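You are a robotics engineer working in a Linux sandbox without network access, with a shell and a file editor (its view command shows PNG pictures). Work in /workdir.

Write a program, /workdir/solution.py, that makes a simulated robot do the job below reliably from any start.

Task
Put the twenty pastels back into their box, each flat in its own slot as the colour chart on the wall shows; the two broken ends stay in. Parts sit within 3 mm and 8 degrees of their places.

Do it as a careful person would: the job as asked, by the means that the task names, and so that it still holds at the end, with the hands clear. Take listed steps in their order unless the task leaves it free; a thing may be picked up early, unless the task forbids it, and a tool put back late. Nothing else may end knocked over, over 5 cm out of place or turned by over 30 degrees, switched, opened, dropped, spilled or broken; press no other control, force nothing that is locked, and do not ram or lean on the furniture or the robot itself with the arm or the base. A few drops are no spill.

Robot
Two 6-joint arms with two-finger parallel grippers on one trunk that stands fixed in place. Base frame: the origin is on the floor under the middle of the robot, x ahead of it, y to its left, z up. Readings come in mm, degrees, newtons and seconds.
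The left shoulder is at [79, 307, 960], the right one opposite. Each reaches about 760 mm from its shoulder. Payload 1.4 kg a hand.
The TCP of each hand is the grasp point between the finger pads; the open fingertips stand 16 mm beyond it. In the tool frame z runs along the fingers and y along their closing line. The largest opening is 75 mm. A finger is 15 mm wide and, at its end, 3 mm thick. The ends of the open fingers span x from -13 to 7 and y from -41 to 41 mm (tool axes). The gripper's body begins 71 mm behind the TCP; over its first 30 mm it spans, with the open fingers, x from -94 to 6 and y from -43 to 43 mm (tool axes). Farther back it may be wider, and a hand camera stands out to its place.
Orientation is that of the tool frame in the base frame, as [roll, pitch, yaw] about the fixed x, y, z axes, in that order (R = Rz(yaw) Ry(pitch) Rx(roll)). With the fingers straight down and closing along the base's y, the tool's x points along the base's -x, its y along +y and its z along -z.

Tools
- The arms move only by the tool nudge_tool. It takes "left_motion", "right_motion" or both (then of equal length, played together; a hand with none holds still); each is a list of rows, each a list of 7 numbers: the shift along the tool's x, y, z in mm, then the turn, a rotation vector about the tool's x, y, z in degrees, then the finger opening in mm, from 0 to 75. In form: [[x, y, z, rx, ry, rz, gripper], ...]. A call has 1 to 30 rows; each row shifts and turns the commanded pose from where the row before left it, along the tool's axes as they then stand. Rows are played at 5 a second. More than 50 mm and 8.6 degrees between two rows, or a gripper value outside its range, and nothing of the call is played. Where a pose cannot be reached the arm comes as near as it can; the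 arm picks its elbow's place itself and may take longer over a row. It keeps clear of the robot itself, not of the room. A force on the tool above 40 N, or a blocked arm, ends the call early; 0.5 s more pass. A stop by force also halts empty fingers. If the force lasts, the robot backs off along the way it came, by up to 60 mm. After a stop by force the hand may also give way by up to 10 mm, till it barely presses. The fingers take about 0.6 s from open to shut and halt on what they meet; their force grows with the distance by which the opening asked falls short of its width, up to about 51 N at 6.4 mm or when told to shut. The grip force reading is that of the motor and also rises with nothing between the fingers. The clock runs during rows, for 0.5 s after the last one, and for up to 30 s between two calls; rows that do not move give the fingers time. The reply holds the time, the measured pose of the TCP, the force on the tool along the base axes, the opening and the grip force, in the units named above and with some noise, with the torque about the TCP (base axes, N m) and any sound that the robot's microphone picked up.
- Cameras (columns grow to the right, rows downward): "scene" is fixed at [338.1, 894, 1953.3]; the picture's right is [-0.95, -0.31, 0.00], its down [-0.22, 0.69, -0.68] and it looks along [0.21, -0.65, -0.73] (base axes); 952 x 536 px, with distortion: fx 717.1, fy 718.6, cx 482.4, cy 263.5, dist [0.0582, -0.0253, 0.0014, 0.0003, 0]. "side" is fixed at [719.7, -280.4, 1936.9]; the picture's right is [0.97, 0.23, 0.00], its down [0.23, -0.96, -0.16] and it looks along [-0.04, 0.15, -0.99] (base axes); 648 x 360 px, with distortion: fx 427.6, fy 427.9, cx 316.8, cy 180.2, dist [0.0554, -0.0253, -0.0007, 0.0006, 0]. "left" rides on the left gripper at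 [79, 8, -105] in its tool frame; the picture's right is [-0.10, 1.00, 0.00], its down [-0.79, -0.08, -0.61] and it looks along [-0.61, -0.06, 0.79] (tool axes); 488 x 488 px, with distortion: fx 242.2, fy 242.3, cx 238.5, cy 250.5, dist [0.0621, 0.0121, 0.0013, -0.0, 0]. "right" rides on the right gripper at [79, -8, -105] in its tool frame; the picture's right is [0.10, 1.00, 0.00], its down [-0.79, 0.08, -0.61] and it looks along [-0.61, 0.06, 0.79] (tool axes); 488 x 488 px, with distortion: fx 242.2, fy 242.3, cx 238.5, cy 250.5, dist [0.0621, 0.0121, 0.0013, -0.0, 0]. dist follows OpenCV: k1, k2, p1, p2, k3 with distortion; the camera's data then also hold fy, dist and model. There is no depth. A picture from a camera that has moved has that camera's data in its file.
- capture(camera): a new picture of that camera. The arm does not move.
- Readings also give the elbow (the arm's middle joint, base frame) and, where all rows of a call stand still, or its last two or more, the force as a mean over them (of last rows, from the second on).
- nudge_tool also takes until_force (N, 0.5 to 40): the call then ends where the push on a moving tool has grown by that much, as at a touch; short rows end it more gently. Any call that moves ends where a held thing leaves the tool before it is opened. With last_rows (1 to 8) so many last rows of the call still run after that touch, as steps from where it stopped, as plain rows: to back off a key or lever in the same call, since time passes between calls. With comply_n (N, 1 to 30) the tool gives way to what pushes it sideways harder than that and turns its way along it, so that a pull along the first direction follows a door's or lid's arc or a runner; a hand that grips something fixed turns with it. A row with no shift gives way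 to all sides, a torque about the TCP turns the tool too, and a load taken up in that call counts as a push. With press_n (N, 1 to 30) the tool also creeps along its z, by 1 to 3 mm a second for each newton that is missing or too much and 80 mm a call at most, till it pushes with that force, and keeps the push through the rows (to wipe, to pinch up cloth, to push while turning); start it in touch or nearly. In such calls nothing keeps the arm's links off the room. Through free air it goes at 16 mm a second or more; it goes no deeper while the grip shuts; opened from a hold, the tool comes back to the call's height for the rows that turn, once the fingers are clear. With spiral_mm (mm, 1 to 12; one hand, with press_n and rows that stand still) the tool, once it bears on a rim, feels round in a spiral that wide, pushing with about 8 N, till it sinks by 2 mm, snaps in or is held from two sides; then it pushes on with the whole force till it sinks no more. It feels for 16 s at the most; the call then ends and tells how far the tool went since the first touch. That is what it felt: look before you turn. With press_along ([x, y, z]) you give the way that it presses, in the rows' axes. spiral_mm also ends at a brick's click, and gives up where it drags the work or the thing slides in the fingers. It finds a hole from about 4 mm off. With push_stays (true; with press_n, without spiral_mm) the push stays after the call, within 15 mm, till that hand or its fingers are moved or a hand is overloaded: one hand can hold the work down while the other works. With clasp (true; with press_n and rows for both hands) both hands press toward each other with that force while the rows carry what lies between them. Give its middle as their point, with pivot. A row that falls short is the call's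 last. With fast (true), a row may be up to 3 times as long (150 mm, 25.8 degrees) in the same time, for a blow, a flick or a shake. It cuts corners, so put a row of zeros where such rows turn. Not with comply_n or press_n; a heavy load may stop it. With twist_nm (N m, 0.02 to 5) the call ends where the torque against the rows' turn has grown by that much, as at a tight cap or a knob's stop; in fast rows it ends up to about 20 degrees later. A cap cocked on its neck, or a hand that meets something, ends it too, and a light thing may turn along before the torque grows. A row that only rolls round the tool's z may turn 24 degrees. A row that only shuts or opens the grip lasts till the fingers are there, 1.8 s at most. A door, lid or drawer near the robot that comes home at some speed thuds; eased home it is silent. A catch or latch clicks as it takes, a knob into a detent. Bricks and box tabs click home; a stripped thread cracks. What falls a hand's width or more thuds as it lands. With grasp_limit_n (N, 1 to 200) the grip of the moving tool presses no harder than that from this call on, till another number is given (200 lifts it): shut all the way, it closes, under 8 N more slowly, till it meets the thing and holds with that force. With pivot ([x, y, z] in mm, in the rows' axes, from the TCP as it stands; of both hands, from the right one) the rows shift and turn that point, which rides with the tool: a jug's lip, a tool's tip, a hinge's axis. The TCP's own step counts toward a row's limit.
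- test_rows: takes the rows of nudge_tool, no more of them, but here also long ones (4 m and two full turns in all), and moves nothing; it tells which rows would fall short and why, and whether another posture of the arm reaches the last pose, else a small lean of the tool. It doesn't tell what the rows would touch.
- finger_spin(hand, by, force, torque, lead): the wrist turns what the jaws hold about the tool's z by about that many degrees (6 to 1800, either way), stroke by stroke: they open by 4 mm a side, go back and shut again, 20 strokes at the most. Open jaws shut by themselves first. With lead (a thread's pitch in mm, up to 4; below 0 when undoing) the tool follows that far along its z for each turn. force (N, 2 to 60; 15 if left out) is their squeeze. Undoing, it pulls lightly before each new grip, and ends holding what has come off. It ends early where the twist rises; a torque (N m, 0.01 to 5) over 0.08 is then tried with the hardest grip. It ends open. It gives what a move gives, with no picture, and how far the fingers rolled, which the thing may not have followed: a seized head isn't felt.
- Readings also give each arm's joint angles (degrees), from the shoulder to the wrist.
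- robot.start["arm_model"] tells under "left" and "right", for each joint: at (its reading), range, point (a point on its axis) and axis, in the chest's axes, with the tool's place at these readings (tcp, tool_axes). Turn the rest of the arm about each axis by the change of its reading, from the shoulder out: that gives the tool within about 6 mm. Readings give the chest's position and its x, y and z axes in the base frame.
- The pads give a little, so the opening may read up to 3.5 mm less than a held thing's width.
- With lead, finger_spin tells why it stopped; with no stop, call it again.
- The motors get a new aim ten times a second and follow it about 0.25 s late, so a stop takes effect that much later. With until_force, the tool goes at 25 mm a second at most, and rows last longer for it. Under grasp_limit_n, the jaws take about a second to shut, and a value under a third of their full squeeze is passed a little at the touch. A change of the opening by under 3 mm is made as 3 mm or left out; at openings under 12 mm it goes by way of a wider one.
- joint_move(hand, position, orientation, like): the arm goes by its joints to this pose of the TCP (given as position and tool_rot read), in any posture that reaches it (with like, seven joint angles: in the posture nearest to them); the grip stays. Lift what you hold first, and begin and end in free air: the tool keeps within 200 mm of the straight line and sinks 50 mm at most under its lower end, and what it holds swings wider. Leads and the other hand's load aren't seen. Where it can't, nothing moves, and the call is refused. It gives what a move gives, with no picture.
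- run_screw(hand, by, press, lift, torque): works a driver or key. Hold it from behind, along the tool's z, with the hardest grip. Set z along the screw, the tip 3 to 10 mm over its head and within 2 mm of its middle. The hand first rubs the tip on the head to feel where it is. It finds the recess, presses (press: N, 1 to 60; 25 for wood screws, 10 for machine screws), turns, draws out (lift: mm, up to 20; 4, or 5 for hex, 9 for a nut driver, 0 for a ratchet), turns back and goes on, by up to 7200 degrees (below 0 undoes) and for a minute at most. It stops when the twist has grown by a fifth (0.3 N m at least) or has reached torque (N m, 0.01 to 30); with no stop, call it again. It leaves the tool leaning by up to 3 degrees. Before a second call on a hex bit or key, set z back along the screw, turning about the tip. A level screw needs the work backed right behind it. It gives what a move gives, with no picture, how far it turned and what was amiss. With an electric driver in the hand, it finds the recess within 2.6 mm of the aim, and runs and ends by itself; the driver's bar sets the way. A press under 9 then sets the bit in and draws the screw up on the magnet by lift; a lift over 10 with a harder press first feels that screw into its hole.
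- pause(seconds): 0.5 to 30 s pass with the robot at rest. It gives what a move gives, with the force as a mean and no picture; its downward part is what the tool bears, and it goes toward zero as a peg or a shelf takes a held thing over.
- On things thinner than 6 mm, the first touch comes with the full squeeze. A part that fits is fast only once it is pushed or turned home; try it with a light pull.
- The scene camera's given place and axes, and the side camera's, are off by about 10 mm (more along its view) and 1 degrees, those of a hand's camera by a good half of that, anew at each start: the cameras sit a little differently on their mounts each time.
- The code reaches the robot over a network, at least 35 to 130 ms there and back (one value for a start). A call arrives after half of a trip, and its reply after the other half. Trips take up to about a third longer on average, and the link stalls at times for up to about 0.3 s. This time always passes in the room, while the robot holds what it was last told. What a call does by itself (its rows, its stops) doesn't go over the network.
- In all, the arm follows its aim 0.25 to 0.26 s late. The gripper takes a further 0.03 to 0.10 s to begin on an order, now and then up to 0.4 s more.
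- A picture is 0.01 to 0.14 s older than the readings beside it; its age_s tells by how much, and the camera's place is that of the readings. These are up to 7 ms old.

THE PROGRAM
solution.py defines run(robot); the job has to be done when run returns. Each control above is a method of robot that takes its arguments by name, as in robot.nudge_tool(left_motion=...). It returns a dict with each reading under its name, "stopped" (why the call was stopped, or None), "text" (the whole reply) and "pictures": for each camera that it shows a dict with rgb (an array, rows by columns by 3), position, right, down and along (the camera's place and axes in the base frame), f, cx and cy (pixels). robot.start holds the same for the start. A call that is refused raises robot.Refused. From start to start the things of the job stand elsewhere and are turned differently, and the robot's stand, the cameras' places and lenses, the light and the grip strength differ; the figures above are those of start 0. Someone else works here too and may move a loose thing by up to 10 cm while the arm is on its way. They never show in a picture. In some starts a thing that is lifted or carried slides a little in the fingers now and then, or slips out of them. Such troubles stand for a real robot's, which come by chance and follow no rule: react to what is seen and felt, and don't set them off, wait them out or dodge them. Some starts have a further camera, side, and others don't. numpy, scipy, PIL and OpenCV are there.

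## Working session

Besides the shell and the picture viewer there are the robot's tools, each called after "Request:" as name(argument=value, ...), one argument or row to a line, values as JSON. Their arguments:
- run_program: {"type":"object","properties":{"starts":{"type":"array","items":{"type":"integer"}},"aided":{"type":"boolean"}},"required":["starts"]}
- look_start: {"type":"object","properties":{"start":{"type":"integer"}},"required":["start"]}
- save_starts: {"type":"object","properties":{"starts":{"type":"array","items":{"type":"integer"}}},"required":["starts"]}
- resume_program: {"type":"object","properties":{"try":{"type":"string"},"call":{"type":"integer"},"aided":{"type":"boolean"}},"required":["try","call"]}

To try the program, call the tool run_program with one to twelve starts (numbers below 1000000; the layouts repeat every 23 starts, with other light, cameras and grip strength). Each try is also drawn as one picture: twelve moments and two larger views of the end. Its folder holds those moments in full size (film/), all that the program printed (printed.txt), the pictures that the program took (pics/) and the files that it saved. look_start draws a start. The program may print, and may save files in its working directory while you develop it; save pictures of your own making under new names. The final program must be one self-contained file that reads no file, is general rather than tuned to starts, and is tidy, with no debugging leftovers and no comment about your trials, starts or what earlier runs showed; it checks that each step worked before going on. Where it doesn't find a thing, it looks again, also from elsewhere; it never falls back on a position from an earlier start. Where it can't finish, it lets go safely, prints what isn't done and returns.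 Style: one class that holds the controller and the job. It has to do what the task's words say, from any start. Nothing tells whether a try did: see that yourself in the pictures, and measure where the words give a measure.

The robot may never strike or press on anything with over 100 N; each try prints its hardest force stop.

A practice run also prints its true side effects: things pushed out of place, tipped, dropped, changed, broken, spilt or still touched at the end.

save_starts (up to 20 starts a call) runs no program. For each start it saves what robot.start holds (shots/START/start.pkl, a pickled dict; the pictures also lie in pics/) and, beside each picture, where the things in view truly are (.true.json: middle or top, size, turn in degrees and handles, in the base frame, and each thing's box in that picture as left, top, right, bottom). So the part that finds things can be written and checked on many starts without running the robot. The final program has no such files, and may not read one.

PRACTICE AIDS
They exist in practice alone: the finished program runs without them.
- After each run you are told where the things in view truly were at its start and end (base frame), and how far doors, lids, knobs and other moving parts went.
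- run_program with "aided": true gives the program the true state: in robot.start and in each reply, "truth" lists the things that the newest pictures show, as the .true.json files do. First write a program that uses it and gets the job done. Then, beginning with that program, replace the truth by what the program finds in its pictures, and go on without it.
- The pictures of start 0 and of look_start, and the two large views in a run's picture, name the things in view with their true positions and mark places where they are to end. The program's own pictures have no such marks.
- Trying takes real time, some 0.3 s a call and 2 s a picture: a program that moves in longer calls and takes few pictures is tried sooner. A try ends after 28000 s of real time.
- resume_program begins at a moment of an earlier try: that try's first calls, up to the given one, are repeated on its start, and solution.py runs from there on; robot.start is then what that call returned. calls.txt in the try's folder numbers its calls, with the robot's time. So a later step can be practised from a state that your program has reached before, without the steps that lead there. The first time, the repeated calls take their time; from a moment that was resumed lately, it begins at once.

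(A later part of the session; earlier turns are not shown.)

```bash
cd /workdir; cat p0_head.py consts.py p1_arm.py
```

```text
"""Put twenty pastels back into their box, each into the slot that the colour chart gives it."""
from itertools import product
from types import SimpleNamespace as Record

import cv2
import numpy as np
from scipy.ndimage import distance_transform_edt, gaussian_filter1d, map_coordinates, maximum_filter1d
from scipy.optimize import linear_sum_assignment
from scipy.spatial.transform import Rotation

HANDS = ('left', 'right')
JOINTS = [0, 1, 3, 4, 5, 6]     # the readings that belong to real joints
TABLE = 760.0                   # the calibration makes this the height of the table top
DOWN = np.diag([-1.0, 1.0, -1.0])


def turn(vector):
    return cv2.Rodrigues(np.asarray(vector, float))[0]


def turn_of(matrix):
    return Rotation.from_matrix(matrix).as_rotvec()


def frame(rotation=np.eye(3), position=(0, 0, 0)):
    result = np.eye(4)
    result[:3, :3], result[:3, 3] = rotation, position
    return result


def twist(values):
    """Frame from a shift in mm and a rotation vector in degrees."""
    return frame(turn(np.radians(values[3:])), values[:3])


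def flat(x, y, yaw, z=TABLE):
    return twist([x, y, z, 0, 0, yaw])


def raised(pose, rise):
    return frame(position=(0, 0, rise)) @ pose


def height_of(pose):
    return pose[2, 3] - TABLE


def yaw_of(pose):
    return np.degrees(np.arctan2(pose[1, 0], pose[0, 0]))


def flattened(pose):
    return flat(*pose[:2, 3], yaw_of(pose))


def apply(pose, points):
    return np.asarray(points, float) @ pose[:3, :3].T + pose[:3, 3]


def apart(a, b):
    return np.hypot(*(a[:2, 3] - b[:2, 3]))


def inverse(pose):
    return frame(pose[:3, :3].T, -pose[:3, :3].T @ pose[:3, 3])


def tool_pose(position, yaw, lean=0.0, roll=0.0):
    """Fingers down; at yaw 0 the camera is on the robot's side and a lean points the fingers away from it."""
    return frame(Rotation.from_euler('ZYX', [yaw, -lean, roll], degrees=True).as_matrix() @ DOWN, position)


def make_grasp(arm, turn=0, lean=0, roll=0, shift=0.0):
    """How an arm takes a pastel: the hand's angles against it, and how far beyond its middle the fingers are."""
    return Record(arm=arm, turn=turn, lean=lean, roll=roll, shift=shift)


def fit(residuals, x, scale, rounds, steps=1e-3):
    """Gauss-Newton; residuals(x) gives the data's misfit, weighted against outliers, and the priors' misfit."""
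    x = np.array(x, float)
    for width in np.broadcast_to(scale, rounds):
        data, prior = residuals(x)
        now = np.r_[data, prior]
        slope = np.array([(np.concatenate(residuals(x + step)) - now) / steps for step in steps * np.eye(len(x))])
        weight = np.r_[1 / (1 + (data / width) ** 2), np.ones(len(prior))]
        x -= np.linalg.solve((slope * weight) @ slope.T, (slope * weight) @ now)
    return x


class Mishap(Exception):
    """A step didn't work out."""


class PastelJob:
    def __init__(self, robot):
        self.robot = robot
        self.arms = [self.make_arm(hand) for hand in HANDS]
        self.pastels = [Record(index=k, name=name, colour=np.array(colour), length=length, worn=name == 'black',
                               size=min(slot_length - 1.4, length + 5), slot=np.array([x, y]), slot_length=slot_length,
                               pose=None, last=None, misses=[], entered=False, home=False, tries=0, fumbles=0)
                        for k, (name, colour, length, x, y, slot_length) in enumerate(CHART)]
        self.home = self.box = self.work = self.grid = self.room = None
        self.busy, self.box_lost = self.arms[0], False

GAMMA = 2.2

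# The hand. Its frame here is that of the TCP moved to the ends of the fingers.
TIP = 16.0
TIP_SPAN = 78.0                 # between the middles of the open fingertips
TIP_CORNER = (6.3, 0, -2.7)     # the place between the fingertips' corners that the hand's camera sees
FINGER = np.array([[(7, 0, 0), (-6, 0, 0), (7, 3, 0), (-6, 3, 0), (9, 0, -30), (8, 7, -30), (-27, 0, -30), (-27, 7, -30)],
                   [(9, 0, -30), (8, 7, -30), (-27, 0, -30), (-27, 7, -30), (11, 0, -85), (6, 27, -66), (6, 27, -85),
                    (-55, 0, -66)]], float)
BULGES = [(110, 0, -121), (-94, 43, -100), (-94, -43, -100)]   # the camera and the corners of the body
TRUNK = np.array([180, 90])     # how far ahead and aside they have to stay of the robot's middle

# The arm's errors: its foot's pose, joint offsets, sag, backlash and the camera's pose on the hand.
ERROR_SPREAD = np.r_[8, 8, 6, 1, 1, 1.5, 2, 2, 3, 3, 3, 0.5, 0.5, 0.4, [0.06] * 6, [0.4] * 3, [0.6] * 3]
ERROR_MEAN = np.r_[0, 0, 0, 0, -0.5, 0, [0] * 5, 0.5, 0, 0.5, 0.2, 0.06, 0, 0.05, 0.07, 0.07, [0] * 6]
VIEW_SPREAD = np.array([1.2, 1.2, 0.3, 0.25, 0.25, 0.6])

STRAIGHT_ELBOW = 28.0           # the elbow is kept bent beyond this reading
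LAG = np.array([0.38, 1.2, 0.95, 0.95, 0.68, 0.62])     # degrees by which friction stops each joint short of its aim
STIFFNESS = np.array([1400, 1400, 1400, 175, 175, 175])     # N mm a degree
CARRY = 60.0                    # height of the fingertips on the way across the table
WOOD = np.array([0.39, 0.56])

# Poses for looking over the table, for the right arm: bearing, distance, height, yaw from the bearing, lean, roll.
SURVEY = [(-16, 400, 124, 100, -10, 0), (-16, 490, 124, 100, 0, 0), (32, 490, 124, 100, -10, 0),
          (32, 400, 124, 100, -10, 0), (24, 450, 124, 50, 0, 0), (22, 568, 106, 0, 30, 0),
          (32, 450, 124, -100, -10, 0), (28, 460, 44, -70, 0, 12), (0, 400, 124, -100, -10, 0),
          (8, 400, 124, -50, -10, 0), (-8, 400, 124, -50, -10, 0), (14, 440, 44, 10, 0, 0)]
REST = (-30, 300, 175, 0, 0, 0)

# The box: x runs to its far end, y to its left.
BOX = np.array([101.9, 63.8])   # half of its length and of its width
RIM, FOAM, FLOOR, SLOT_WIDTH = 22.0, 15.7, 6.0, 10.8

EDGE_STEP = 0.25
BOX_SPREAD = np.array([8, 8, 1.2, 0.6, 0.6, 8])

SIDE, DIAGONAL = 10.0, 14.1
HUE_SCALE = np.diag([1 / 0.11, 1 / 0.2])
# The chart, column by column from the back: name, tones against the wood, length, and the slot's x, y and length.
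CHART = [
    ('yellow', (-0.39, 0.32, 0.32), 54, 88.2, 30.5, 55.3),
    ('light green', (-1.48, -0.20, 0.05), 52, 68.6, 29.9, 54.8),
    ('teal', (-2.70, -0.60, -0.33), 50, 49.3, 29.9, 53.5),
    ('dark green', (-1.65, -0.61, -0.53), 53, 30.5, 28.9, 56.3),
    ('sky blue', (-2.29, -1.03, -0.25), 52, 10.8, 29.0, 55.0),
    ('royal blue', (-1.46, -1.43, -0.38), 51, -8.9, 28.6, 54.6),
    ('navy blue', (-0.84, -1.04, -0.52), 51, -28.8, 28.6, 55.2),
    ('umber', (-0.37, -0.54, -0.41), 51, -48.3, 29.1, 54.5),
    ('dark grey', (-0.52, -0.69, -0.59), 51, -67.6, 28.3, 54.9),
    ('black', (-0.51, -0.69, -0.74), 41, -87.0, 27.7, 54.8),
    ('white', (-0.49, -0.60, 0.70), 34, 87.5, -21.8, 35.4),
    ('ochre', (-0.28, -0.14, 0.40), 34, 68.2, -23.6, 37.8),
    ('peach', (-0.29, -0.41, 0.60), 53, 48.9, -32.2, 54.5),
    ('light orange', (-0.06, 0.65, 0.13), 52, 29.4, -33.2, 53.7),
    ('dark orange', (0.24, 0.13, 0.09), 52, 9.4, -33.1, 53.8),
    ('red', (0.74, -0.53, -0.02), 52, -10.4, -33.0, 54.5),
    ('magenta', (0.49, -1.32, 0.19), 51, -29.9, -33.6, 52.5),
    ('violet', (-0.21, -1.45, -0.01), 51, -49.0, -33.9, 52.2),
    ('sienna', (0.12, -0.29, -0.11), 49, -69.1, -33.8, 51.8),
    ('dark brown', (-0.08, -0.50, -0.34), 49, -88.9, -33.6, 52.1),
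]

BITE = 4.3                      # how far a held pastel stands out below the fingertips
HOLD = 13.0                     # the fingers take it this far from the end that goes into the slot first
LEANS = (0, 8, -8, 15, -15, 22, 28)
TILT = 10.0                     # it enters the slot with its outer end tilted down by this angle,
BACK = 6.5                      # and this far from the slot's end
SHORT = 40.0                    # a shorter one would jam on the slant, so it is led to the slot's end before it is let go
BEHIND = 16.0                   # the fingers that shove it home start this far from the slot's other end
    # ------------------------------------------------------------------ kinematics

    def make_arm(self, hand):
        start = self.robot.start
        model = start['arm_model'][hand]
        axes, origin = np.array(start['chest axes']).T, np.array(start['chest position'])
        axis = np.array(model['axis'])[JOINTS] @ axes.T
        arm = Record(hand=hand, side=1 if hand == 'left' else -1, at=np.array(model['at'])[JOINTS],
                     limits=np.array(model['range'], float)[JOINTS],
                     point=np.array(model['point'])[JOINTS] @ axes.T + origin,
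                     axis=axis / np.linalg.norm(axis, axis=1)[:, None],
                     tool=frame(Rotation.from_matrix(axes @ np.array(model['tool_axes']).T).as_matrix(),
                                axes @ np.array(model['tcp']) + origin),
                     errors=ERROR_MEAN, opening=75.0)
        picture = start['pictures'][hand]
        arm.mount = inverse(self.read_pose(arm, start)) @ self.picture_pose(picture)
        arm.eye = frame(position=(0, 0, -TIP)) @ arm.mount
        arm.focal = np.array([picture['f'], picture.get('fy', picture['f'])])
        arm.centre = np.array([picture['cx'], picture['cy']])
        arm.size = picture['rgb'].shape[:2]
        arm.dist = np.array(picture.get('dist', np.zeros(5)), float)
        arm.q = arm.aim = self.read_joints(arm, start)
        arm.slack, arm.lag, arm.wood, arm.held, arm.offsets = np.zeros(6), LAG, WOOD, None, []
        tool, points, axes = self.chain(arm, np.array([0, 0, 90, 90, 90, 0]))
        wrist = np.r_[points[5, :2], points[4, 2]]
        arm.wrist = apply(inverse(tool), wrist)
        arm.links = np.diff([*points[:4], wrist], axis=0)[:, [0, 2]]
        arm.signs = np.sign([axes[0, 2], 1, 1, 1, axes[4, 0], axes[5, 2]])
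        return arm

    @staticmethod
    def read_pose(arm, reply):
        return frame(Rotation.from_euler('xyz', reply[arm.hand + '_tool_rot'], degrees=True).as_matrix(),
                     reply[arm.hand + '_position'])

    @staticmethod
    def picture_pose(picture):
        axes = np.array([picture[name] for name in ('right', 'down', 'along')]).T
        return frame(Rotation.from_matrix(axes).as_matrix(), picture['position'])

    def read_joints(self, arm, reply):
        return self.refine_joints(arm, np.array(reply[arm.hand + '_joint angles'])[JOINTS], self.read_pose(arm, reply))

    def refine_joints(self, arm, coarse, pose):
        """Joint angles made to agree with a pose reading, which has finer steps."""
        end, points, axes = self.chain(arm, coarse)
        slope = self.jacobian(end, points, axes)
        return coarse + np.linalg.solve(slope.T @ slope + 0.05 * np.eye(6), slope.T @ self.gap(end, pose))

    @staticmethod
    def chain(arm, q):
        """The tool's pose as the motors read it, with a point on each joint's axis and that axis."""
        rotation, shift, points, axes = np.eye(3), np.zeros(3), [], []
        for point, axis, angle in zip(arm.point, arm.axis, np.radians(q - arm.at)):
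            points.append(rotation @ point + shift)
            axes.append(rotation @ axis)
            rotation = rotation @ turn(axis * angle)
            shift = points[-1] - rotation @ point
        return frame(rotation, shift) @ arm.tool, np.array(points), np.array(axes)

    @staticmethod
    def jacobian(end, points, axes):
        return np.radians(np.vstack([np.cross(axes, end[:3, 3] - points).T, 200 * axes.T]))

    @staticmethod
    def gap(pose, goal):
        return np.r_[goal[:3, 3] - pose[:3, 3], 200 * turn_of(goal[:3, :3] @ pose[:3, :3].T)]

    def tip_pose(self, arm, q, slack=np.zeros(6), errors=None):
        """Where the point between the fingertips truly is: the readings corrected for offsets, sag and backlash."""
        base, offsets, sag, backlash, _ = np.split(arm.errors if errors is None else errors, [6, 11, 14, 20])
        shoulder, elbow, wrist = np.sin(np.radians(np.cumsum(q[1:4])))
        load = np.array([0.55 * shoulder + 0.35 * elbow + 0.1 * wrist, 0.75 * elbow + 0.25 * wrist, wrist])
        true = q + np.r_[0, offsets] + np.r_[0, sag * load, 0, 0] + backlash * slack
        foot = frame(position=arm.point[0])
        return foot @ twist(base) @ inverse(foot) @ self.chain(arm, true)[0] @ frame(position=(0, 0, TIP))

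    def camera_pose(self, arm, q, slack=np.zeros(6), errors=None):
        errors = arm.errors if errors is None else errors
        return self.tip_pose(arm, q, slack, errors) @ twist(errors[20:]) @ arm.eye

    @staticmethod
    def ideal_joints(arm, tool):
        """Joint angles for a pose of the TCP, elbow up, or those that stretch the arm toward it."""
        x, y, z = apply(tool, arm.wrist) - arm.point[0]
        bearing = np.arctan2(y, x)
        pitch, roll, spin = Rotation.from_matrix(turn((0, 0, -bearing)) @ tool[:3, :3] @ DOWN).as_euler('YXZ')
        shoulder, upper, fore, hand = arm.links
        reach = np.array([np.hypot(x, y), z]) - shoulder - hand[1] * np.array([np.sin(pitch), np.cos(pitch)])
        a, b, c = np.linalg.norm([upper, fore, reach], axis=1)
        bend = np.arccos(np.clip((c * c - a * a - b * b) / (2 * a * b), -1, 1))
        first = np.arctan2(*reach) - np.arctan2(b * np.sin(bend), a + b * np.cos(bend))
        second = bend - np.arctan2(*fore)
        return np.degrees([bearing, first, second, pitch - first - second, roll, spin]) * arm.signs + (0, 0, 90, 90, 90, 0)

    def nearest_joints(self, arm, tip, slack=np.zeros(6)):
        tool = tip @ frame(position=(0, 0, -TIP))
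        for _ in range(3):
            q = self.ideal_joints(arm, tool)
            tool = self.chain(arm, q)[0] @ inverse(self.tip_pose(arm, q, slack)) @ tip
        return self.ideal_joints(arm, tool)

    @staticmethod
    def trunk_room(tip):
        return (np.abs(apply(tip, BULGES)[:, :2]) - TRUNK).max(1).min()

    def ease(self, arm, tip):
        """How many degrees the joints have to spare at this pose of the fingertips; below zero it is out of reach."""
        q = self.nearest_joints(arm, tip)
        return min(*(q - arm.limits[:, 0] - 3), *(arm.limits[:, 1] - 3 - q), (q[2] - STRAIGHT_ELBOW) / 2,
                   self.trunk_room(tip) / 2)
```

```bash
cd /workdir; cat p2_calib.py p3_pastel.py
```

```text
    # ------------------------------------------------------------------ camera geometry

    @staticmethod
    def pixels(view, points):
        """Pixel positions of points of the room."""
        local = (np.asarray(points, float) - view.pose[:3, 3]) @ view.pose[:3, :3]
        n = np.clip(local[..., :2] / np.maximum(local[..., 2:], 1.0), -3, 3)
        k1, k2, p1, p2, _ = view.arm.dist
        x, y = n[..., 0], n[..., 1]
        r2 = x * x + y * y
        gain = 1 + k1 * np.minimum(r2, 2.5) + k2 * np.minimum(r2, 2.5) ** 2
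        bent = np.stack([x * gain + 2 * p1 * x * y + p2 * (r2 + 2 * x * x),
                         y * gain + 2 * p2 * x * y + p1 * (r2 + 2 * y * y)], -1)
        return bent * view.arm.focal + view.arm.centre

    @staticmethod
    def rays(arm, pixels):
        """Directions, in the camera's axes, of the rays through these pixels."""
        bent = (np.asarray(pixels, float).reshape(-1, 1, 2) - arm.centre) / arm.focal
        n = cv2.undistortPoints(bent, np.eye(3), arm.dist)[:, 0]
        return np.c_[n, np.ones(len(n))]

    @staticmethod
    def hits(pose, rays, height):
        """Where rays from a camera at this pose meet the level plane of that height."""
        way = rays @ pose[:3, :3].T
        return pose[:3, 3] + way * ((height - pose[2, 3]) / np.minimum(way[:, 2], -1e-3))[:, None]

    def plan_view(self, view, image, plane, size, step):
        """The image laid on a plane: rows along its x, columns along its y, and which of its pixels are in sight."""
        a, b = [np.arange(-half, half + step / 2, step) for half in size]
        grid = apply(plane, np.stack(np.broadcast_arrays(a[:, None], b[None, :], 0.0), -1))
        where = self.pixels(view, grid).astype(np.float32)
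        return (cv2.remap(image, where, None, cv2.INTER_CUBIC), cv2.remap(view.clear, where, None, cv2.INTER_NEAREST) > 0,
                grid)

    # ------------------------------------------------------------------ calibration

    def wood_features(self, view):
        """Marks in the table's grain: their rays, rough places and descriptors."""
        step, half = 0.8, 280
        plane = flat(*view.pose[:2, 3], 0)
        image, clear, _ = self.plan_view(view, view.rgb, plane, (half, half), step)
        image = image.astype(np.float32)
        wood = (clear & (image[..., 0] > 1.4 * image[..., 2]) & (image[..., 0] > 55)).astype(np.float32)
        level = np.log(image[..., :2].sum(2) + 10) * wood
        fine, broad = [cv2.GaussianBlur(level, (0, 0), s) / (cv2.GaussianBlur(wood, (0, 0), s) + 1e-3) for s in (0.9, 8)]
        grain = np.clip(128 + 900 * (fine - broad) * wood, 0, 255).astype(np.uint8)
        marks, descriptors = cv2.SIFT_create(1500, contrastThreshold=0.02, edgeThreshold=15).detectAndCompute(
            grain, cv2.erode(wood.astype(np.uint8), np.ones((11, 11))))
        if len(marks) < 20:
            return None
        places = apply(plane, [((m.pt[1] - 0.25) * step - half, (m.pt[0] - 0.25) * step - half, 0) for m in marks])
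        return Record(rays=apply(inverse(view.pose), places), places=places[:, :2], descriptors=descriptors)

    @staticmethod
    def match_features(a, b, gate):
        near = ((a.places[:, None] - b.places[None]) ** 2).sum(2) < gate ** 2
        found = cv2.BFMatcher().knnMatch(a.descriptors, b.descriptors, 2, near.astype(np.uint8))
        pairs = np.array([(m[0].queryIdx, m[0].trainIdx) for m in found
                          if len(m) == 2 and m[0].distance < 0.8 * m[1].distance])
        if len(pairs) < 12:
            return None
        mapping, good = cv2.findHomography(a.places[pairs[:, 0]], b.places[pairs[:, 1]], cv2.RANSAC, 1.5)
        if mapping is None or good.sum() < 10:
            return None
        pairs = pairs[good[:, 0] > 0]
        return pairs[np.linspace(0, len(pairs) - 1, min(len(pairs), 60)).astype(int)]

    def align_views(self, views):
        """Move the cameras till all views agree on where the marks of the grain lie; gives each view's mark count."""
        marks = [self.wood_features(view) for view in views]
        owner, rays = [], []
        for i, a in enumerate(marks):
            for j, b in enumerate(marks[:i]):
                pairs = self.match_features(a, b, 90) if a and b else None
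                if pairs is not None:
                    owner += [(i, j)] * len(pairs)
                    rays += list(np.stack([a.rays[pairs[:, 0]], b.rays[pairs[:, 1]]], 1))
        if not owner:
            return np.zeros(len(views))
        owner, rays = np.array(owner), np.array(rays)

        def mismatch(shifts, extra):
            poses = np.array([view.pose @ twist(shift) for view, shift in zip(views, shifts)])[owner]
            poses = poses @ np.array([twist(extra[:6]), twist(extra[6:])])
            way = np.einsum('nkij,nkj->nki', poses[..., :3, :3], rays)
            way *= (TABLE - poses[..., 2:3, 3]) / way[..., 2:]
            spots = poses[..., :2, 3] + way[..., :2]
            return (spots[:, 0] - spots[:, 1]) * 240 / np.linalg.norm(way, axis=2).mean(1)[:, None]

        shifts = np.zeros((len(views), 6))
        stiffness = np.tile([0.05, 0.05, 0.05, 0.2, 0.2, 0.2], len(views)) ** 2
        columns = (owner[:, :, None] * 6 + np.arange(6)).reshape(-1, 12)
        for width in (30, 15, 6, 3, 1.5, 1, 0.7, 0.7, 0.7, 0.7):
            misfit = mismatch(shifts, np.zeros(12))
            slope = np.stack([(mismatch(shifts, step) - misfit) / 1e-3 for step in 1e-3 * np.eye(12)], 2)
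            weight = 1 / (1 + (misfit ** 2).sum(1) / width ** 2)
            normal, push = np.diag(stiffness), stiffness * shifts.ravel()
            np.add.at(normal, (columns[:, :, None], columns[:, None]), np.einsum('n,nai,naj->nij', weight, slope, slope))
            np.add.at(push, columns, np.einsum('n,nai,na->ni', weight, slope, misfit))
            shifts -= np.linalg.solve(normal, push).reshape(-1, 6)
        for view, shift in zip(views, shifts):
            view.pose = view.pose @ twist(shift)
        return np.bincount(owner[weight > 0.3].ravel(), minlength=len(views))

    def calibrate(self, views):
        """Fit each arm's errors to the aligned views; gives the views that could be aligned."""
        views = [view for view, count in zip(views, self.align_views(views)) if count >= 60]
        middle = np.array([450, 0, TABLE])

        def scaled(pose, percent):
            return frame(pose[:3, :3], middle + (pose[:3, 3] - middle) * (1 + percent / 100))

        def misfit(x):
            errors = dict(zip(HANDS, x[1:].reshape(2, -1)))
            gaps = [self.gap(self.camera_pose(view.arm, view.q, view.slack, errors[view.arm.hand]),
                             scaled(view.pose, x[0])) / VIEW_SPREAD for view in views]
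            return np.ravel(gaps), np.r_[x[0] / 5, ((x[1:].reshape(2, -1) - ERROR_MEAN) / ERROR_SPREAD).ravel()]

        x = fit(misfit, np.r_[0, ERROR_MEAN, ERROR_MEAN], [100, 20, 5, 3, 3], 5)
        for arm, errors in zip(self.arms, x[1:].reshape(2, -1)):
            arm.errors = errors
        self.dbg = x[0], misfit(x)[0].reshape(-1, 6) * VIEW_SPREAD
        for view in views:
            view.pose = scaled(view.pose, x[0])
        return views

    def find_fingers(self, arm, views):
        """From pictures with the fingers wide open: where the camera sits, going by their tips."""
        level = np.mean([(view.rgb[..., 0] / 255.0) ** GAMMA for view in views], 0).astype(np.float32)
        level = cv2.GaussianBlur(level, (0, 0), 0.7)
        seen = level > 0.3 * np.median(level[:180])
        seen[:170], seen[340:] = True, False
        _, parts = cv2.connectedComponents((~seen).astype(np.uint8))
        hidden = parts == parts[-1, 0]
        tips = []
        for first, last in ((120, 240), (240, 360)):
            rows, columns = np.nonzero(hidden[:300, first:last])
            row, column = rows.min(), int(round(columns[rows <= rows.min() + 1].mean())) + first
            patch = cv2.resize(level[row - 6:row + 7, column - 8:column + 9], None, fx=10, fy=10,
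                               interpolation=cv2.INTER_CUBIC)
            rows, columns = np.nonzero(patch < (np.median(patch[:40]) + patch.min()) / 2)
            tips.append((column - 8.45 + columns[rows < rows.min() + 15].mean() / 10, row - 6.45 + rows.min() / 10))
        a, b = self.rays(arm, tips)
        axes = inverse(arm.mount)[:3, :3]
        normal = np.cross(a, b) / np.linalg.norm(np.cross(a, b))
        across = axes[:, 1] - normal * (normal @ axes[:, 1])
        depths = np.linalg.lstsq(np.c_[-a, b], TIP_SPAN * across, rcond=None)[0]
        axes = turn(np.cross(axes[:, 1], across)) @ axes
        arm.eye = frame(position=TIP_CORNER) @ inverse(frame(axes, (depths[0] * a + depths[1] * b) / 2))

    def clear_mask(self, arm, opening):
        """The pixels that the gripper doesn't hide at this opening."""
        view = Record(arm=arm, pose=arm.eye)
        parts = [(piece + (0, opening / 2, 0)) * (1, side, 1) for piece in FINGER for side in (-1, 1)]
        parts.append([(x, y, -78) for x in (7, -90) for y in (-55, 55)])
        hidden = np.zeros(arm.size, np.uint8)
        for part in parts:
            cv2.fillConvexPoly(hidden, cv2.convexHull(np.int32(np.round(self.pixels(view, part)))), 1)
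        hidden[int(0.72 * len(hidden)):] = 1
        return cv2.erode(1 - hidden, np.ones((5, 5)), borderValue=0)

    # ------------------------------------------------------------------ seeing the pastels

    @staticmethod
    def log_tones(view):
        """Per pixel: log(red / green), log(green / blue) and log brightness."""
        level = np.log(cv2.GaussianBlur(view.rgb.astype(np.float32), (0, 0), 0.7) + 6)
        return np.dstack([level[..., 0] - level[..., 1], level[..., 1] - level[..., 2], level.mean(2)])

    def wood_tone(self, view):
        tones = self.log_tones(view)
        wood = (view.clear > 0) & (np.abs(tones[..., :2] - view.arm.wood) < (0.2, 0.35)).all(2)
        return np.median(tones[wood], 0) if wood.sum() > 2000 else np.r_[view.arm.wood, 4.6]

    def tones(self, view):
        """The picture's tones, relative to the wood's in this camera."""
        if view.tones is None:
            view.tones = np.float32(self.log_tones(view) - np.r_[view.arm.wood, self.wood_tone(view)[2]])
        return view.tones

    @staticmethod
    def corners(length, worn=False):
        """The corners of a pastel; a worn one tapers toward its +x."""
        squares = [(x, y, z) for x in (-length / 2, length / 2 - 16 * worn) for y in (-5, 5) for z in (-5, 5)]
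        rings = [(length / 2 - x, radius * np.cos(angle), radius * np.sin(angle))
                 for x, radius in ((8, 4.9), (3, 3.7), (0, 1.3)) for angle in np.arange(8) * np.pi / 4]
        return np.array(squares + rings * worn)

    def blobs(self, view, pastels, plane, half):
        """For each of these pastels, the rough poses of the patches of its hue and size on a square of that plane."""
        tones, clear, grid = self.plan_view(view, self.tones(view), plane, (half, half), 1)
        way = grid - view.pose[:3, 3]
        clear &= np.hypot(way[..., 0], way[..., 1]) < -1.7 * way[..., 2]
        for pastel in pastels:
            off = np.linalg.norm((tones[..., :2] - pastel.colour[:2]) @ HUE_SCALE, axis=2)
            alike = (clear & (off < 0.45 * np.linalg.norm(pastel.colour[:2] @ HUE_SCALE))
                     & (np.abs(tones[..., 2] - pastel.colour[2] + 0.25) < 0.85))
            _, parts, sizes, _ = cv2.connectedComponentsWithStats(
                cv2.morphologyEx(np.uint8(alike), cv2.MORPH_OPEN, np.ones((4, 4))))
            for label in np.nonzero((sizes[:, 4] > 5 * pastel.length) & (sizes[:, 4] < 32 * pastel.length))[0]:
                part = parts == label
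                points = grid[part][:, :2]
                spread, axes = np.linalg.eigh(np.cov(points.T))
                width, length = np.sqrt(12 * spread)
                if width < 28 and -14 < length - pastel.length < 20 and self.unlike(pastel, np.median(tones[part], 0)) < 6:
                    yield pastel, flat(*points.mean(0), np.degrees(np.arctan2(axes[1, 1], axes[0, 1])), plane[2, 3])

    @staticmethod
    def unlike(pastel, colour, length=None):
        """How far a colour and a length are from this pastel's, counted in their usual scatter."""
        off = (colour - pastel.colour) / ((0.03, 0.04, 0.25) + (0.08, 0.08, 0) * np.abs(pastel.colour))
        return np.linalg.norm(np.r_[off, 0 if length is None else (length - pastel.length) / 2.5])

    def top_colour(self, view, pose, length):
        points = [(x, y, SIDE / 2) for x in np.linspace(-1, 1, 15) * (length / 2 - 7) for y in (-1.5, 0, 1.5)]
        column, row = np.clip(np.round(self.pixels(view, apply(pose, points))), 0, len(view.clear) - 1).astype(int).T
        seen = view.clear[row, column] > 0
        return np.median(self.tones(view)[row[seen], column[seen]], 0) if seen.sum() > 10 else None

    def outline_depth(self, view, pose, shape, where):
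        """How many pixels these image points lie within the outline of a shape at this pose."""
        corners = self.pixels(view, apply(pose, shape))
        hull = corners[cv2.convexHull(corners.astype(np.float32), returnPoints=False)[:, 0]]
        sides = np.roll(hull, -1, 0) - hull
        normals = sides[:, ::-1] * (-1, 1) / (np.linalg.norm(sides, axis=1)[:, None] + 1e-9)
        return (where @ normals.T - (hull * normals).sum(1)).min(1)

    def fit_pastel(self, view, pose, length, colour, spread, length_spread, worn=False):
        """Fit a pastel's outline to the pixels of its hue; spread says how freely its pose may change, axis by axis."""
        spread = np.r_[spread, length_spread]
        free = spread > 0
        change = np.zeros(7)
        for reach in (10, 5):
            start, shape = pose @ twist(change[:6]), self.corners(length + change[6], worn)
            corners = self.pixels(view, apply(start, shape))
            low, high = np.clip([corners.min(0) - reach, corners.max(0) + reach], 0, len(view.clear)).astype(int)
            where = np.stack(np.meshgrid(np.arange(low[0], high[0]), np.arange(low[1], high[1])), -1).reshape(-1, 2)
            where = where[view.clear[where[:, 1], where[:, 0]] > 0]
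            depth = self.outline_depth(view, start, shape, where)
            where, depth = where[depth > -reach], depth[depth > -reach]
            if (depth > 0).sum() < 60 or (depth < -2).sum() < 60:
                return None
            hue = self.tones(view)[where[:, 1], where[:, 0], :2] @ HUE_SCALE
            ground = np.median(hue[depth < -2], 0)
            step = colour[:2] @ HUE_SCALE - ground
            share = (hue - ground) @ step / (step @ step + 1e-6)
            stray = np.abs((hue - ground) @ (step[1], -step[0])) / (step @ step + 1e-6)
            share = np.clip(2.2 * share - 0.45, 0, 1) * (stray < 0.6)

            def misfit(x):
                change[free] = x
                inside = self.outline_depth(view, pose @ twist(change[:6]), self.corners(length + change[6], worn), where)
                return 0.5 + 0.5 * np.tanh(inside / (0.2 * reach)) - share, x / spread[free]

            error = misfit(fit(misfit, change[free], 1.0, 4, 0.02))[0]
        return Record(pose=pose @ twist(change[:6]), length=length + change[6], change=change,
                      misfit=(error ** 2).sum() / (depth > 0).sum(), shown=(depth > 0).sum() / cv2.contourArea(cv2.convexHull(np.float32(corners))))

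    def sightings(self, view, pastels, ground):
        """Where things like these pastels lie in this view, on the table or, higher up, on the box."""
        found = []
        for pastel, pose in self.blobs(view, pastels, flat(*view.pose[:2, 3], 0, TABLE + ground + SIDE / 2), 300):
            colour = self.top_colour(view, pose, pastel.length)
            on_box = self.box is not None and self.box_distance(self.box, pose[:3, 3]) < 0
            if colour is None or on_box != (ground > 0) or any(apart(seen.pose, pose) < 8 for seen in found):
                continue
            seen = self.fit_pastel(view, pose, pastel.length, colour, (5, 5, 0, 0, 0, 8), 10)
            if seen and seen.misfit < (0.4 if on_box else 0.2):
                seen.colour = self.top_colour(view, seen.pose, seen.length)
                way = view.pose[:3, 3] - seen.pose[:3, 3]
                seen.weight = (way[2] / np.linalg.norm(way)) ** 4 * seen.shown ** 2
                if seen.colour is not None and seen.shown > 0.8:
                    found.append(seen)
        return found

    def identify(self, views):
        """Find the pastels on the table in the views and note their poses; one that isn't seen keeps the pose it has."""
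        pastels = [pastel for pastel in self.pastels if not pastel.entered]
        groups = []
        for seen in sorted((s for view in views for s in self.sightings(view, pastels, 0)), key=lambda s: -s.weight):
            group = next((g for g in groups if apart(g[0].pose, seen.pose) < 11), None)
            if group:
                group.append(seen)
            else:
                groups.append([seen])
        costs = np.outer([5 if pastel.pose is None else 2.5 for pastel in pastels], np.ones(len(groups) + len(pastels)))
        for k, group in enumerate(groups):
            colour, length = np.median([s.colour for s in group[:5]], 0), np.median([s.length for s in group[:5]])
            unlike = np.array([self.unlike(pastel, colour, length) - 1.5 * self.lies_at(pastel, group[0].pose)
                               for pastel in self.pastels])
            costs[:, k] = [3 * unlike[pastel.index] - 2 * unlike.min() + 1 / len(group)
                           + sum(apart(miss, group[0].pose) < 12 for miss in pastel.misses) for pastel in pastels]
        for i, k in zip(*linear_sum_assignment(costs)):
            if k < len(groups) and (pastels[i].pose is None or apart(pastels[i].pose, groups[k][0].pose) > 15):
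                pastels[i].pose = groups[k][0].pose

    def lies_at(self, pastel, pose):
        known = self.box @ flat(*pastel.slot, 90, 0) if pastel.home else pastel.pose
        return known is not None and apart(known, pose) < 9 and abs(known[:2, 0] @ pose[:2, 0]) > 0.97

    def find_near(self, view, pastel):
        """The pastel's pose as seen from close by around where it was; None if it isn't there."""
        poses = [pose for _, pose in self.blobs(view, [pastel], flat(*pastel.pose[:2, 3], 0, pastel.pose[2, 3]), 70)]
        poses.sort(key=lambda pose: apart(pose, pastel.pose))
        for pose in poses + [pastel.pose @ flat(0, aside, 0, 0) for aside in (0, 7, -7)]:
            colour = self.top_colour(view, pose, pastel.length)
            seen = colour is not None and self.fit_pastel(view, pose, pastel.length, colour, (5, 5, 0, 0, 0, 8), 3)
            if not seen or seen.misfit > 0.15 + 0.05 * min(pastel.fumbles, 4):
                continue
            others = [other for other in self.pastels if other is not pastel]
            rival = min(self.unlike(other, colour, seen.length) for other in others)
            if (self.unlike(pastel, colour, seen.length) > np.clip(rival - 1, 4, 7)
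                    or any(self.lies_at(other, seen.pose) for other in others)):
                continue
            if pastel.worn:
                fits = [self.fit_pastel(view, seen.pose @ flat(0, 0, yaw, 0) @ flat(2, 0, 0, 0), pastel.size - 1, colour,
                                        (5, 5, 0, 0, 0, 8), 0.3, True) for yaw in (0, 180)]
                seen = min(filter(None, fits), key=lambda found: found.misfit, default=seen)
            return seen.pose @ flat(0, 0, 180 * (seen.pose[:2, 0] @ pastel.pose[:2, 0] < 0), 0)
        return None
```

```bash
cd /workdir; cat p4_box.py p5_move.py
```

```text
    # ------------------------------------------------------------------ seeing the box and the table

    def table_map(self, views, height):
        """Tones of all views laid on one level plane, as a weighted mean, with each cell's place."""
        total, weights = 0, 1e-6
        for view in views:
            tones, clear, grid = self.plan_view(view, self.tones(view), flat(560, 0, 0, height), (400, 660), 4)
            way = view.pose[:3, 3] - grid
            weight = clear * (way[..., 2] / np.linalg.norm(way, axis=2)) ** 6
            total, weights = total + np.clip(tones, -2, 2) * weight[..., None], weights + weight
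        return total / weights[..., None], weights > 1e-3, grid

    def spot_box(self, views):
        """The rough pose of the box: the darkest oblong of its size that hasn't the wood's hue."""
        tones, seen, grid = self.table_map(views, TABLE + FOAM)
        dark = np.float32(seen * np.where((tones[..., 2] < -0.7) & (tones[..., 1] < -0.3) & (tones[..., 1] > -1.4), 1, -1))
        wood = np.float32(seen & (np.abs(tones[..., :2]) < (0.2, 0.3)).all(2))
        cells = np.stack(np.meshgrid(*[np.arange(-160, 161, 4)] * 2, indexing='ij'), -1)
        best = (-np.inf,)
        for yaw in range(-40, 41, 2):
            out = (np.abs(cells @ flat(0, 0, yaw)[:2, :2]) - BOX).max(2)
            score = (cv2.filter2D(dark, -1, np.float32(out < 0), borderType=cv2.BORDER_CONSTANT)
                     + cv2.filter2D(wood, -1, np.float32((out > 0) & (out < 24)), borderType=cv2.BORDER_CONSTANT))
            best = max(best, (score.max(), yaw, score.argmax()))
        return flat(*grid.reshape(-1, 3)[best[2], :2], best[1])

    def box_edges(self, eye):
        """Points of the box's outline and of the slots' edges that show from this place, each with its way to the light."""
        def oblong(middle, half, height, counts):
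            return [(*(middle + half * (normal + part * np.eye(2)[1 - axis])), height, *normal, 0)
                    for axis in (0, 1) for normal in (np.eye(2)[axis], -np.eye(2)[axis])
                    for part in np.linspace(-1, 1, 2 * counts[axis] + 1)[1::2]]

        outline = oblong(0, BOX, RIM, (14, 22))
        empty = [edge for pastel in self.pastels if not pastel.home
                 for edge in oblong(pastel.slot, np.array([SLOT_WIDTH, pastel.slot_length]) / 2, FOAM, (4, 1))]
        filled = [edge for pastel in self.pastels if pastel.home and pastel.colour[2] > -0.4
                  for edge in oblong(pastel.slot, np.array([SIDE, pastel.size]) / 2, FOAM, (3, 1))]
        points, normals = np.split(np.array(outline + empty + filled), 2, axis=1)
        outer, bright = np.arange(len(points)) < len(outline), np.arange(len(points)) >= len(outline + empty)
        facing = ((points - eye) * normals).sum(1)
        points[outer & (facing < 0), 2] = 0
        normals[bright] *= -1
        over_rim = points + (eye - points) * (RIM - FOAM) / (eye[2] - FOAM)
        shows = outer | ((bright | (facing > 0.15 * eye[2])) & (np.abs(over_rim[:, :2]) < BOX - 4).all(1))
        return points[shows], normals[shows], outer[shows]

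    def edge_profiles(self, view, box, offsets):
        """For each edge point in sight, how steeply the picture brightens at these offsets from it."""
        eye = apply(inverse(box), view.pose[:3, 3])
        points, normals, outer = self.box_edges(eye)
        along = np.cross((0, 0, 1), normals)
        where = self.pixels(view, apply(box, points[:, None, None] + offsets[:, None, None] * normals[:, None, None]
                                        + np.linspace(-3, 3, 5)[:, None] * along[:, None, None]))[..., ::-1].T
        clear = map_coordinates(view.clear, where, order=0).min(0).T > 0
        light = (view.rgb / np.float32(255)) ** GAMMA
        red, green, blue = (map_coordinates(light[..., k], where, order=1).mean(0).T for k in range(3))
        levels = red + (green + blue) * ~outer[:, None]
        slope = gaussian_filter1d(levels, 2.0, order=1)
        reddening = maximum_filter1d(gaussian_filter1d((red - blue) / (red + blue + 0.003), 2.0, order=1), 7)
        contrast = np.where(outer[:, None], 2 * reddening, slope / (gaussian_filter1d(levels, 4.0) + 0.003)) * clear
        way = points - eye
        weight = np.minimum(1, 170 * eye[2] / (way ** 2).sum(1)) * clear[:, len(offsets) // 2]
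        push = np.c_[normals[:, :2], -(way * normals).sum(1) / way[:, 2]]
        lever = np.c_[push, np.radians(np.cross(points, push))]
        keep = weight > 0.25
        return [part[keep] for part in (slope, contrast, weight, lever, outer, points)]

    def all_profiles(self, views, box, offsets):
        return map(np.concatenate, zip(*[self.edge_profiles(view, box, offsets) for view in views]))

    def refine_box(self, views, box):
        """Fit the box's pose to the edges close by; with it comes the share of them that agree."""
        moved = np.zeros(6)
        for half in (3.5, 2.5, 1.5, 1.5):
            offsets = np.arange(-half - 2, half + 2.1, EDGE_STEP)
            slope, contrast, weight, lever, outer, points = self.all_profiles(views, box, offsets)
            peak = 8 + slope[:, 8:-8].argmax(1)
            good = (peak > 8) & (peak < len(offsets) - 9) & (contrast[np.arange(len(peak)), peak] > np.where(outer, 0.06, 0.03))
            if good.sum() < 15 or outer.sum() < 8:
                return 0.0, box
            change = fit(lambda x: ((lever @ x - offsets[peak])[good] * weight[good], (moved + x) / BOX_SPREAD),
                         np.zeros(6), 0.1 + 0.15 * half, 4)
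            box, moved = box @ twist(change), moved + change
        agree = np.where(outer, contrast[:, 8:-8].max(1) > 0.1 * weight, good & (np.abs(lever @ change - offsets[peak]) < 1))
        ends = outer & (np.abs(lever[:, 0]) > 0.5)
        shares = [(weight @ (agree & group) + 0.6) / (weight @ group + 1) for group in (~outer, outer & ~ends, ends)]
        self.dbg = Record(points=points, outer=outer, good=good, agree=agree, moved=moved, lever=lever, shares=shares)
        return np.mean(shares) * (min(shares) > 0.4), box

    def slide_box(self, views, box):
        """The pose within two centimetres of this one at which the box's edges show most strongly."""
        offsets = np.arange(-31, 31.1, EDGE_STEP)
        _, contrast, weight, lever, outer, points = self.all_profiles(views, box, offsets)
        gain = maximum_filter1d(np.clip(contrast, 0, np.where(outer, 0.3, 0.1)[:, None]), 5) * weight[:, None]
        shifts, best = np.array(list(product(range(-21, 22), repeat=2))), (-1,)
        for yaw in np.linspace(-7, 7, 22):
            index = np.round((shifts @ lever[:, :2].T + yaw * lever[:, 5] - offsets[0]) / EDGE_STEP).astype(int)
            total = gain[np.arange(len(gain)), index.clip(0, len(offsets) - 1)].sum(1)
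            best = max(best, (total.max(), *shifts[total.argmax()], yaw))
        return box @ flat(*best[1:], 0)

    def fit_box(self, views, box):
        """The box's pose from its edges, looked for around the given one; None where they don't fit."""
        fits = [self.refine_box(views, flattened(box))]
        if fits[0][0] < 0.85:
            fits.append(self.refine_box(views, self.slide_box(views, flattened(box))))
        share, box = max(fits, key=lambda found: found[0])
        self.share = share
        return box if share > 0.7 else None

    def find_edge(self, view, pose, points, way, first, last):
        """How far from these points of a thing, along that way, the picture's colour changes most steeply."""
        offsets = np.arange(first - 1, last + 1.05, 0.1)
        where = self.pixels(view, apply(pose, np.array(points) + offsets[:, None, None] * way))[..., ::-1].T
        light = (view.rgb / np.float32(255)) ** GAMMA
        profiles = [map_coordinates(light[..., k], where, order=1).mean(0) for k in range(3)]
        return offsets[10 + np.linalg.norm(gaussian_filter1d(profiles, 5, order=1), axis=0)[10:-10].argmax()]

    def centre_hold(self, view):
        """Bring up to date how far off the hand's middle the fingers hold a pastel, going by its two upper edges."""
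        arm, held = view.arm, view.arm.held
        end = held.pastel.size / 2
        places = np.sign(held.pose[0, 0]) * np.linspace(9 - held.grasp.shift, min(end - 1.5, 19 - held.grasp.shift), 12)
        right, left = [self.find_edge(view, view.tip @ held.pose, [(x, y, SIDE / 2) for x in places], (0, 1, 0), -2.5, 2.5)
                       for y in (-SIDE / 2, SIDE / 2)]
        if abs(left - right) < 0.55 and not held.pastel.worn:
            arm.offsets.append(held.pose[1, 3] + held.pose[1, 1] * (left + right) / 2)
        held.pose[1, 3] = np.median(arm.offsets[-9:] or [0])

    def slot_state(self, view, pastel):
        """What a slanting view from the front shows of a pastel in its slot, going by where its far edge appears."""
        span = pastel.size * (0.7 if pastel.worn else 1)
        edges = np.array([self.find_edge(view, self.box, [(*pastel.slot + (0, part * span), FOAM) for part in parts],
                                         (1, 0, 0), 2.5, 11) for parts in np.linspace(-0.3, 0.3, 27).reshape(3, 9)])
        colour, foam = [self.top_colour(view, raised(self.on_slot(pastel), -SIDE) @ flat(0, -behind, 0, 0), span)
                        for behind in (0, 9.5)]
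        self.dbg = edges, colour, foam
        if colour is None or foam is None:
            return 'hidden'
        if (np.abs(edges - 5.2) < 1.6).sum() < 2:
            return 'raised'
        return 'flat' if self.unlike(pastel, colour) < 6 and colour[2] > foam[2] - 0.2 else 'empty'
    # ------------------------------------------------------------------ moving

    def note(self, arm, reply):
        """Take over what a move's reply says about this arm."""
        arm.q = self.read_joints(arm, reply)
        arm.slack = np.where(np.abs(arm.q - arm.aim) > 0.15, np.tanh((arm.q - arm.aim) / 0.3), arm.slack)
        arm.width, arm.grip = reply[arm.hand + '_gripper_width'], reply[arm.hand + '_gripper_force']
        arm.tip = self.tip_pose(arm, arm.q, arm.slack)

    def jump(self, arm, q):
        """Go by the joints; afterwards the robot's aim is known for certain."""
        arm.aim, pose = q, self.chain(arm, q)[0]
        self.note(arm, self.robot.joint_move(hand=arm.hand, position=pose[:3, 3].tolist(), like=np.insert(q, 2, 0).tolist(),
                                             orientation=Rotation.from_matrix(pose[:3, :3]).as_euler('xyz', True).tolist()))

    def play(self, arm, aims, opening=None, **options):
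        """Send joint aims as rows. If the robot breaks off, the hand is raised and Mishap tells of it."""
        rows, openings = [], np.broadcast_to(arm.opening if opening is None else opening, len(aims)).astype(float).tolist()
        for aim, arm.opening in zip(np.clip(aims, arm.limits[:, 0] + 0.7, arm.limits[:, 1] - 0.7), openings):
            step = inverse(self.chain(arm, arm.aim)[0]) @ self.chain(arm, aim)[0]
            shift, spin = step[:3, 3], turn_of(step[:3, :3])
            count = int(max(np.linalg.norm(shift) / 48, np.degrees(np.linalg.norm(spin)) / 8.4)) + 1
            rows += [[*np.round(np.r_[shift @ turn(spin * k / count), np.degrees(spin)] / count, 4).tolist(), arm.opening]
                     for k in range(count)]
            arm.aim = aim
        for first in range(0, len(rows), 30):
            reply = self.robot.nudge_tool(**{arm.hand + '_motion': rows[first:first + 30]}, **options)
            self.note(arm, reply)
            trouble = reply['stopped'] or next((name for name in reply if 'out of reach' in name), None)
            if trouble:
                arm.lost = arm.tip[:3, 3]
                self.jump(arm, self.nearest_joints(arm, raised(arm.tip, max(CARRY - height_of(arm.tip), 0))))
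                raise Mishap(f'the {arm.hand} arm was stopped: {trouble}')

    def way(self, arm, start, goal, pace=5.0):
        """Aims from one set of joint angles to another, with the fingertips' height changing evenly."""
        count = int((np.abs(goal - start) / (0.8, 1, 1, 1.2, 1.2, 1.6)).max() / pace) + 1
        low, high = (self.tip_pose(arm, q)[2, 3] for q in (start, goal))
        aims = []
        for part in np.arange(1, count) / count:
            tip = self.tip_pose(arm, start + part * (goal - start))
            aims.append(self.nearest_joints(arm, raised(tip, low + part * (high - low) - tip[2, 3])))
        return aims + [goal]

    def route(self, arm, goal):
        """Aims that take the hand up to the carrying height, across, and down to these joint angles."""
        stops = [arm.aim]
        for q in (arm.aim, goal):
            tip = self.tip_pose(arm, q)
            if height_of(tip) < CARRY - 5:
                stops.append(self.nearest_joints(arm, raised(tip, CARRY - height_of(tip))))
        stops.append(goal)
        return [aim for a, b in zip(stops, stops[1:]) for aim in self.way(arm, a, b)]

    def travel(self, arm, tip, opening=None):
        q = self.nearest_joints(arm, tip)
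        aims = self.route(arm, q)
        self.play(arm, aims[:-1] + [q + arm.lag * np.sign(q - ([arm.aim] + aims)[-2])], opening)
        self.jump(arm, arm.aim)

    def settle(self, arm, tip, free=True):
        """Go the last bit to a pose: each joint takes a run-up and is aimed beyond its goal by what friction keeps back."""
        change = self.nearest_joints(arm, tip) - arm.q
        short = np.abs(change) < 1
        way = np.sign(np.where(short, 0.05 - self.jacobian(*self.chain(arm, arm.q))[2], change))
        q = self.nearest_joints(arm, tip, -0.8 * way)
        start = np.where(short, q - way, arm.q)
        back = [start - way * arm.lag * short] * 2
        parts = np.minimum(np.linspace(0, 1, 6)[:, None] * (2.5, 1, 1, 1, 2.5, 2.5), 1)
        self.play(arm, back + list(start + parts * (q - start) + way * arm.lag) + [q + way * arm.lag])
        if free:
            arm.lag = np.clip(arm.lag + 0.2 * np.clip((q - arm.q) * way, -0.6, 0.6), 0.5 * LAG, 1.7 * LAG)

    def push(self, arm, tips, force=0.0):
        """Lead the hand through these poses, with the joints' friction made up for; at the last it presses down."""
        aims, last, way = [], arm.q, np.zeros(6)
        for tip in tips:
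            q = self.nearest_joints(arm, tip, arm.slack)
            way, last = np.clip(way + (q - last) / 0.2, -1, 1), q
            aims.append(q + arm.lag * way)
        end, points, axes = self.chain(arm, last)
        down = -self.jacobian(end @ frame(position=(0, 0, TIP)), points, axes)[2]
        self.play(arm, aims + [aims[-1] + part * np.degrees(force * down) / STIFFNESS for part in (0.5, 1)])

    def rise(self, arm, height, opening=None):
        q = self.nearest_joints(arm, raised(arm.tip, height - height_of(arm.tip)))
        lag = arm.lag * np.clip((q - arm.q) / 0.5, -1, 1)
        self.play(arm, [aim + lag for aim in self.way(arm, arm.q, q, 1.5) + [q]], opening)

    def fingers(self, arm, *openings):
        """Let the arm rest where it is, and then move the fingers through these openings."""
        if np.abs(arm.aim - arm.q).max() > 0.15:
            self.play(arm, [arm.q] * 2)
        self.play(arm, [arm.aim] * len(openings), openings)

    @staticmethod
    def around(arm, bearing, distance, height, yaw, lean, roll):
        """A pose given from the arm's foot, mirrored for the left arm."""
        angle = np.radians(-arm.side * bearing)
        place = arm.point[0, :2] + distance * np.array([np.cos(angle), np.sin(angle)])
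        return tool_pose((*place, TABLE + height), -arm.side * (bearing + yaw), lean, -arm.side * roll)

    def look(self, arm):
        picture = self.robot.capture(camera=arm.hand)['pictures'][arm.hand]
        q = self.refine_joints(arm, arm.q, self.picture_pose(picture) @ inverse(arm.mount))
        arm.q, arm.tip = q, self.tip_pose(arm, q, arm.slack)
        return Record(arm=arm, q=q, slack=arm.slack, rgb=np.asarray(picture['rgb']), tones=None, tip=arm.tip,
                      pose=self.camera_pose(arm, q, arm.slack), clear=self.clear_mask(arm, arm.width))

    def use(self, arm):
        """Get the other arm out of this one's way."""
        self.busy = arm
        for other in self.arms:
            if other is not arm and apart(other.tip, self.around(other, *REST)) > 40:
                self.travel(other, self.around(other, *REST))

    def sweep(self, arm):
        self.use(arm)
        views = []
        for pose in SURVEY:
            self.travel(arm, self.around(arm, *pose), 75)
            views.append(self.look(arm))
        return views

    def survey(self):
        """Look over the table with both hands, and calibrate the arms and their cameras from the pictures."""
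        views = []
        for arm in self.arms:
            self.jump(arm, self.nearest_joints(arm, self.around(arm, *REST)))
        for arm in self.arms:
            own = self.sweep(arm)
            self.find_fingers(arm, own)
            for view in own:
                view.pose, view.clear = self.camera_pose(arm, view.q, view.slack), self.clear_mask(arm, 75)
            arm.wood = np.median([self.wood_tone(view)[:2] for view in own], 0)
            views += own
        views = self.calibrate(views)
        for arm in self.arms:
            arm.tip = self.tip_pose(arm, arm.q, arm.slack)
        return views

    def watch(self, place, yaw=0):
        """A picture of this place of the table from the nearer arm, with the hand turned by that angle."""
        arm = min(self.arms, key=lambda arm: np.hypot(*(place[:2] - arm.point[0, :2])))
        x, y = place[:2] - arm.point[0, :2]
        bearing, distance = -arm.side * np.degrees(np.arctan2(y, x)), np.hypot(x, y)
        poses = [self.around(arm, bearing, max(distance - short, 300), 105, yaw, lean, 0)
                 for short in range(0, 600, 25) for lean in ((0, 10, 20, 30) if yaw == 0 else (0,))]
        self.use(arm)
        self.travel(arm, next((pose for pose in poses if self.ease(arm, pose) > 1), poses[-1]), 75)
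        return self.look(arm)
```

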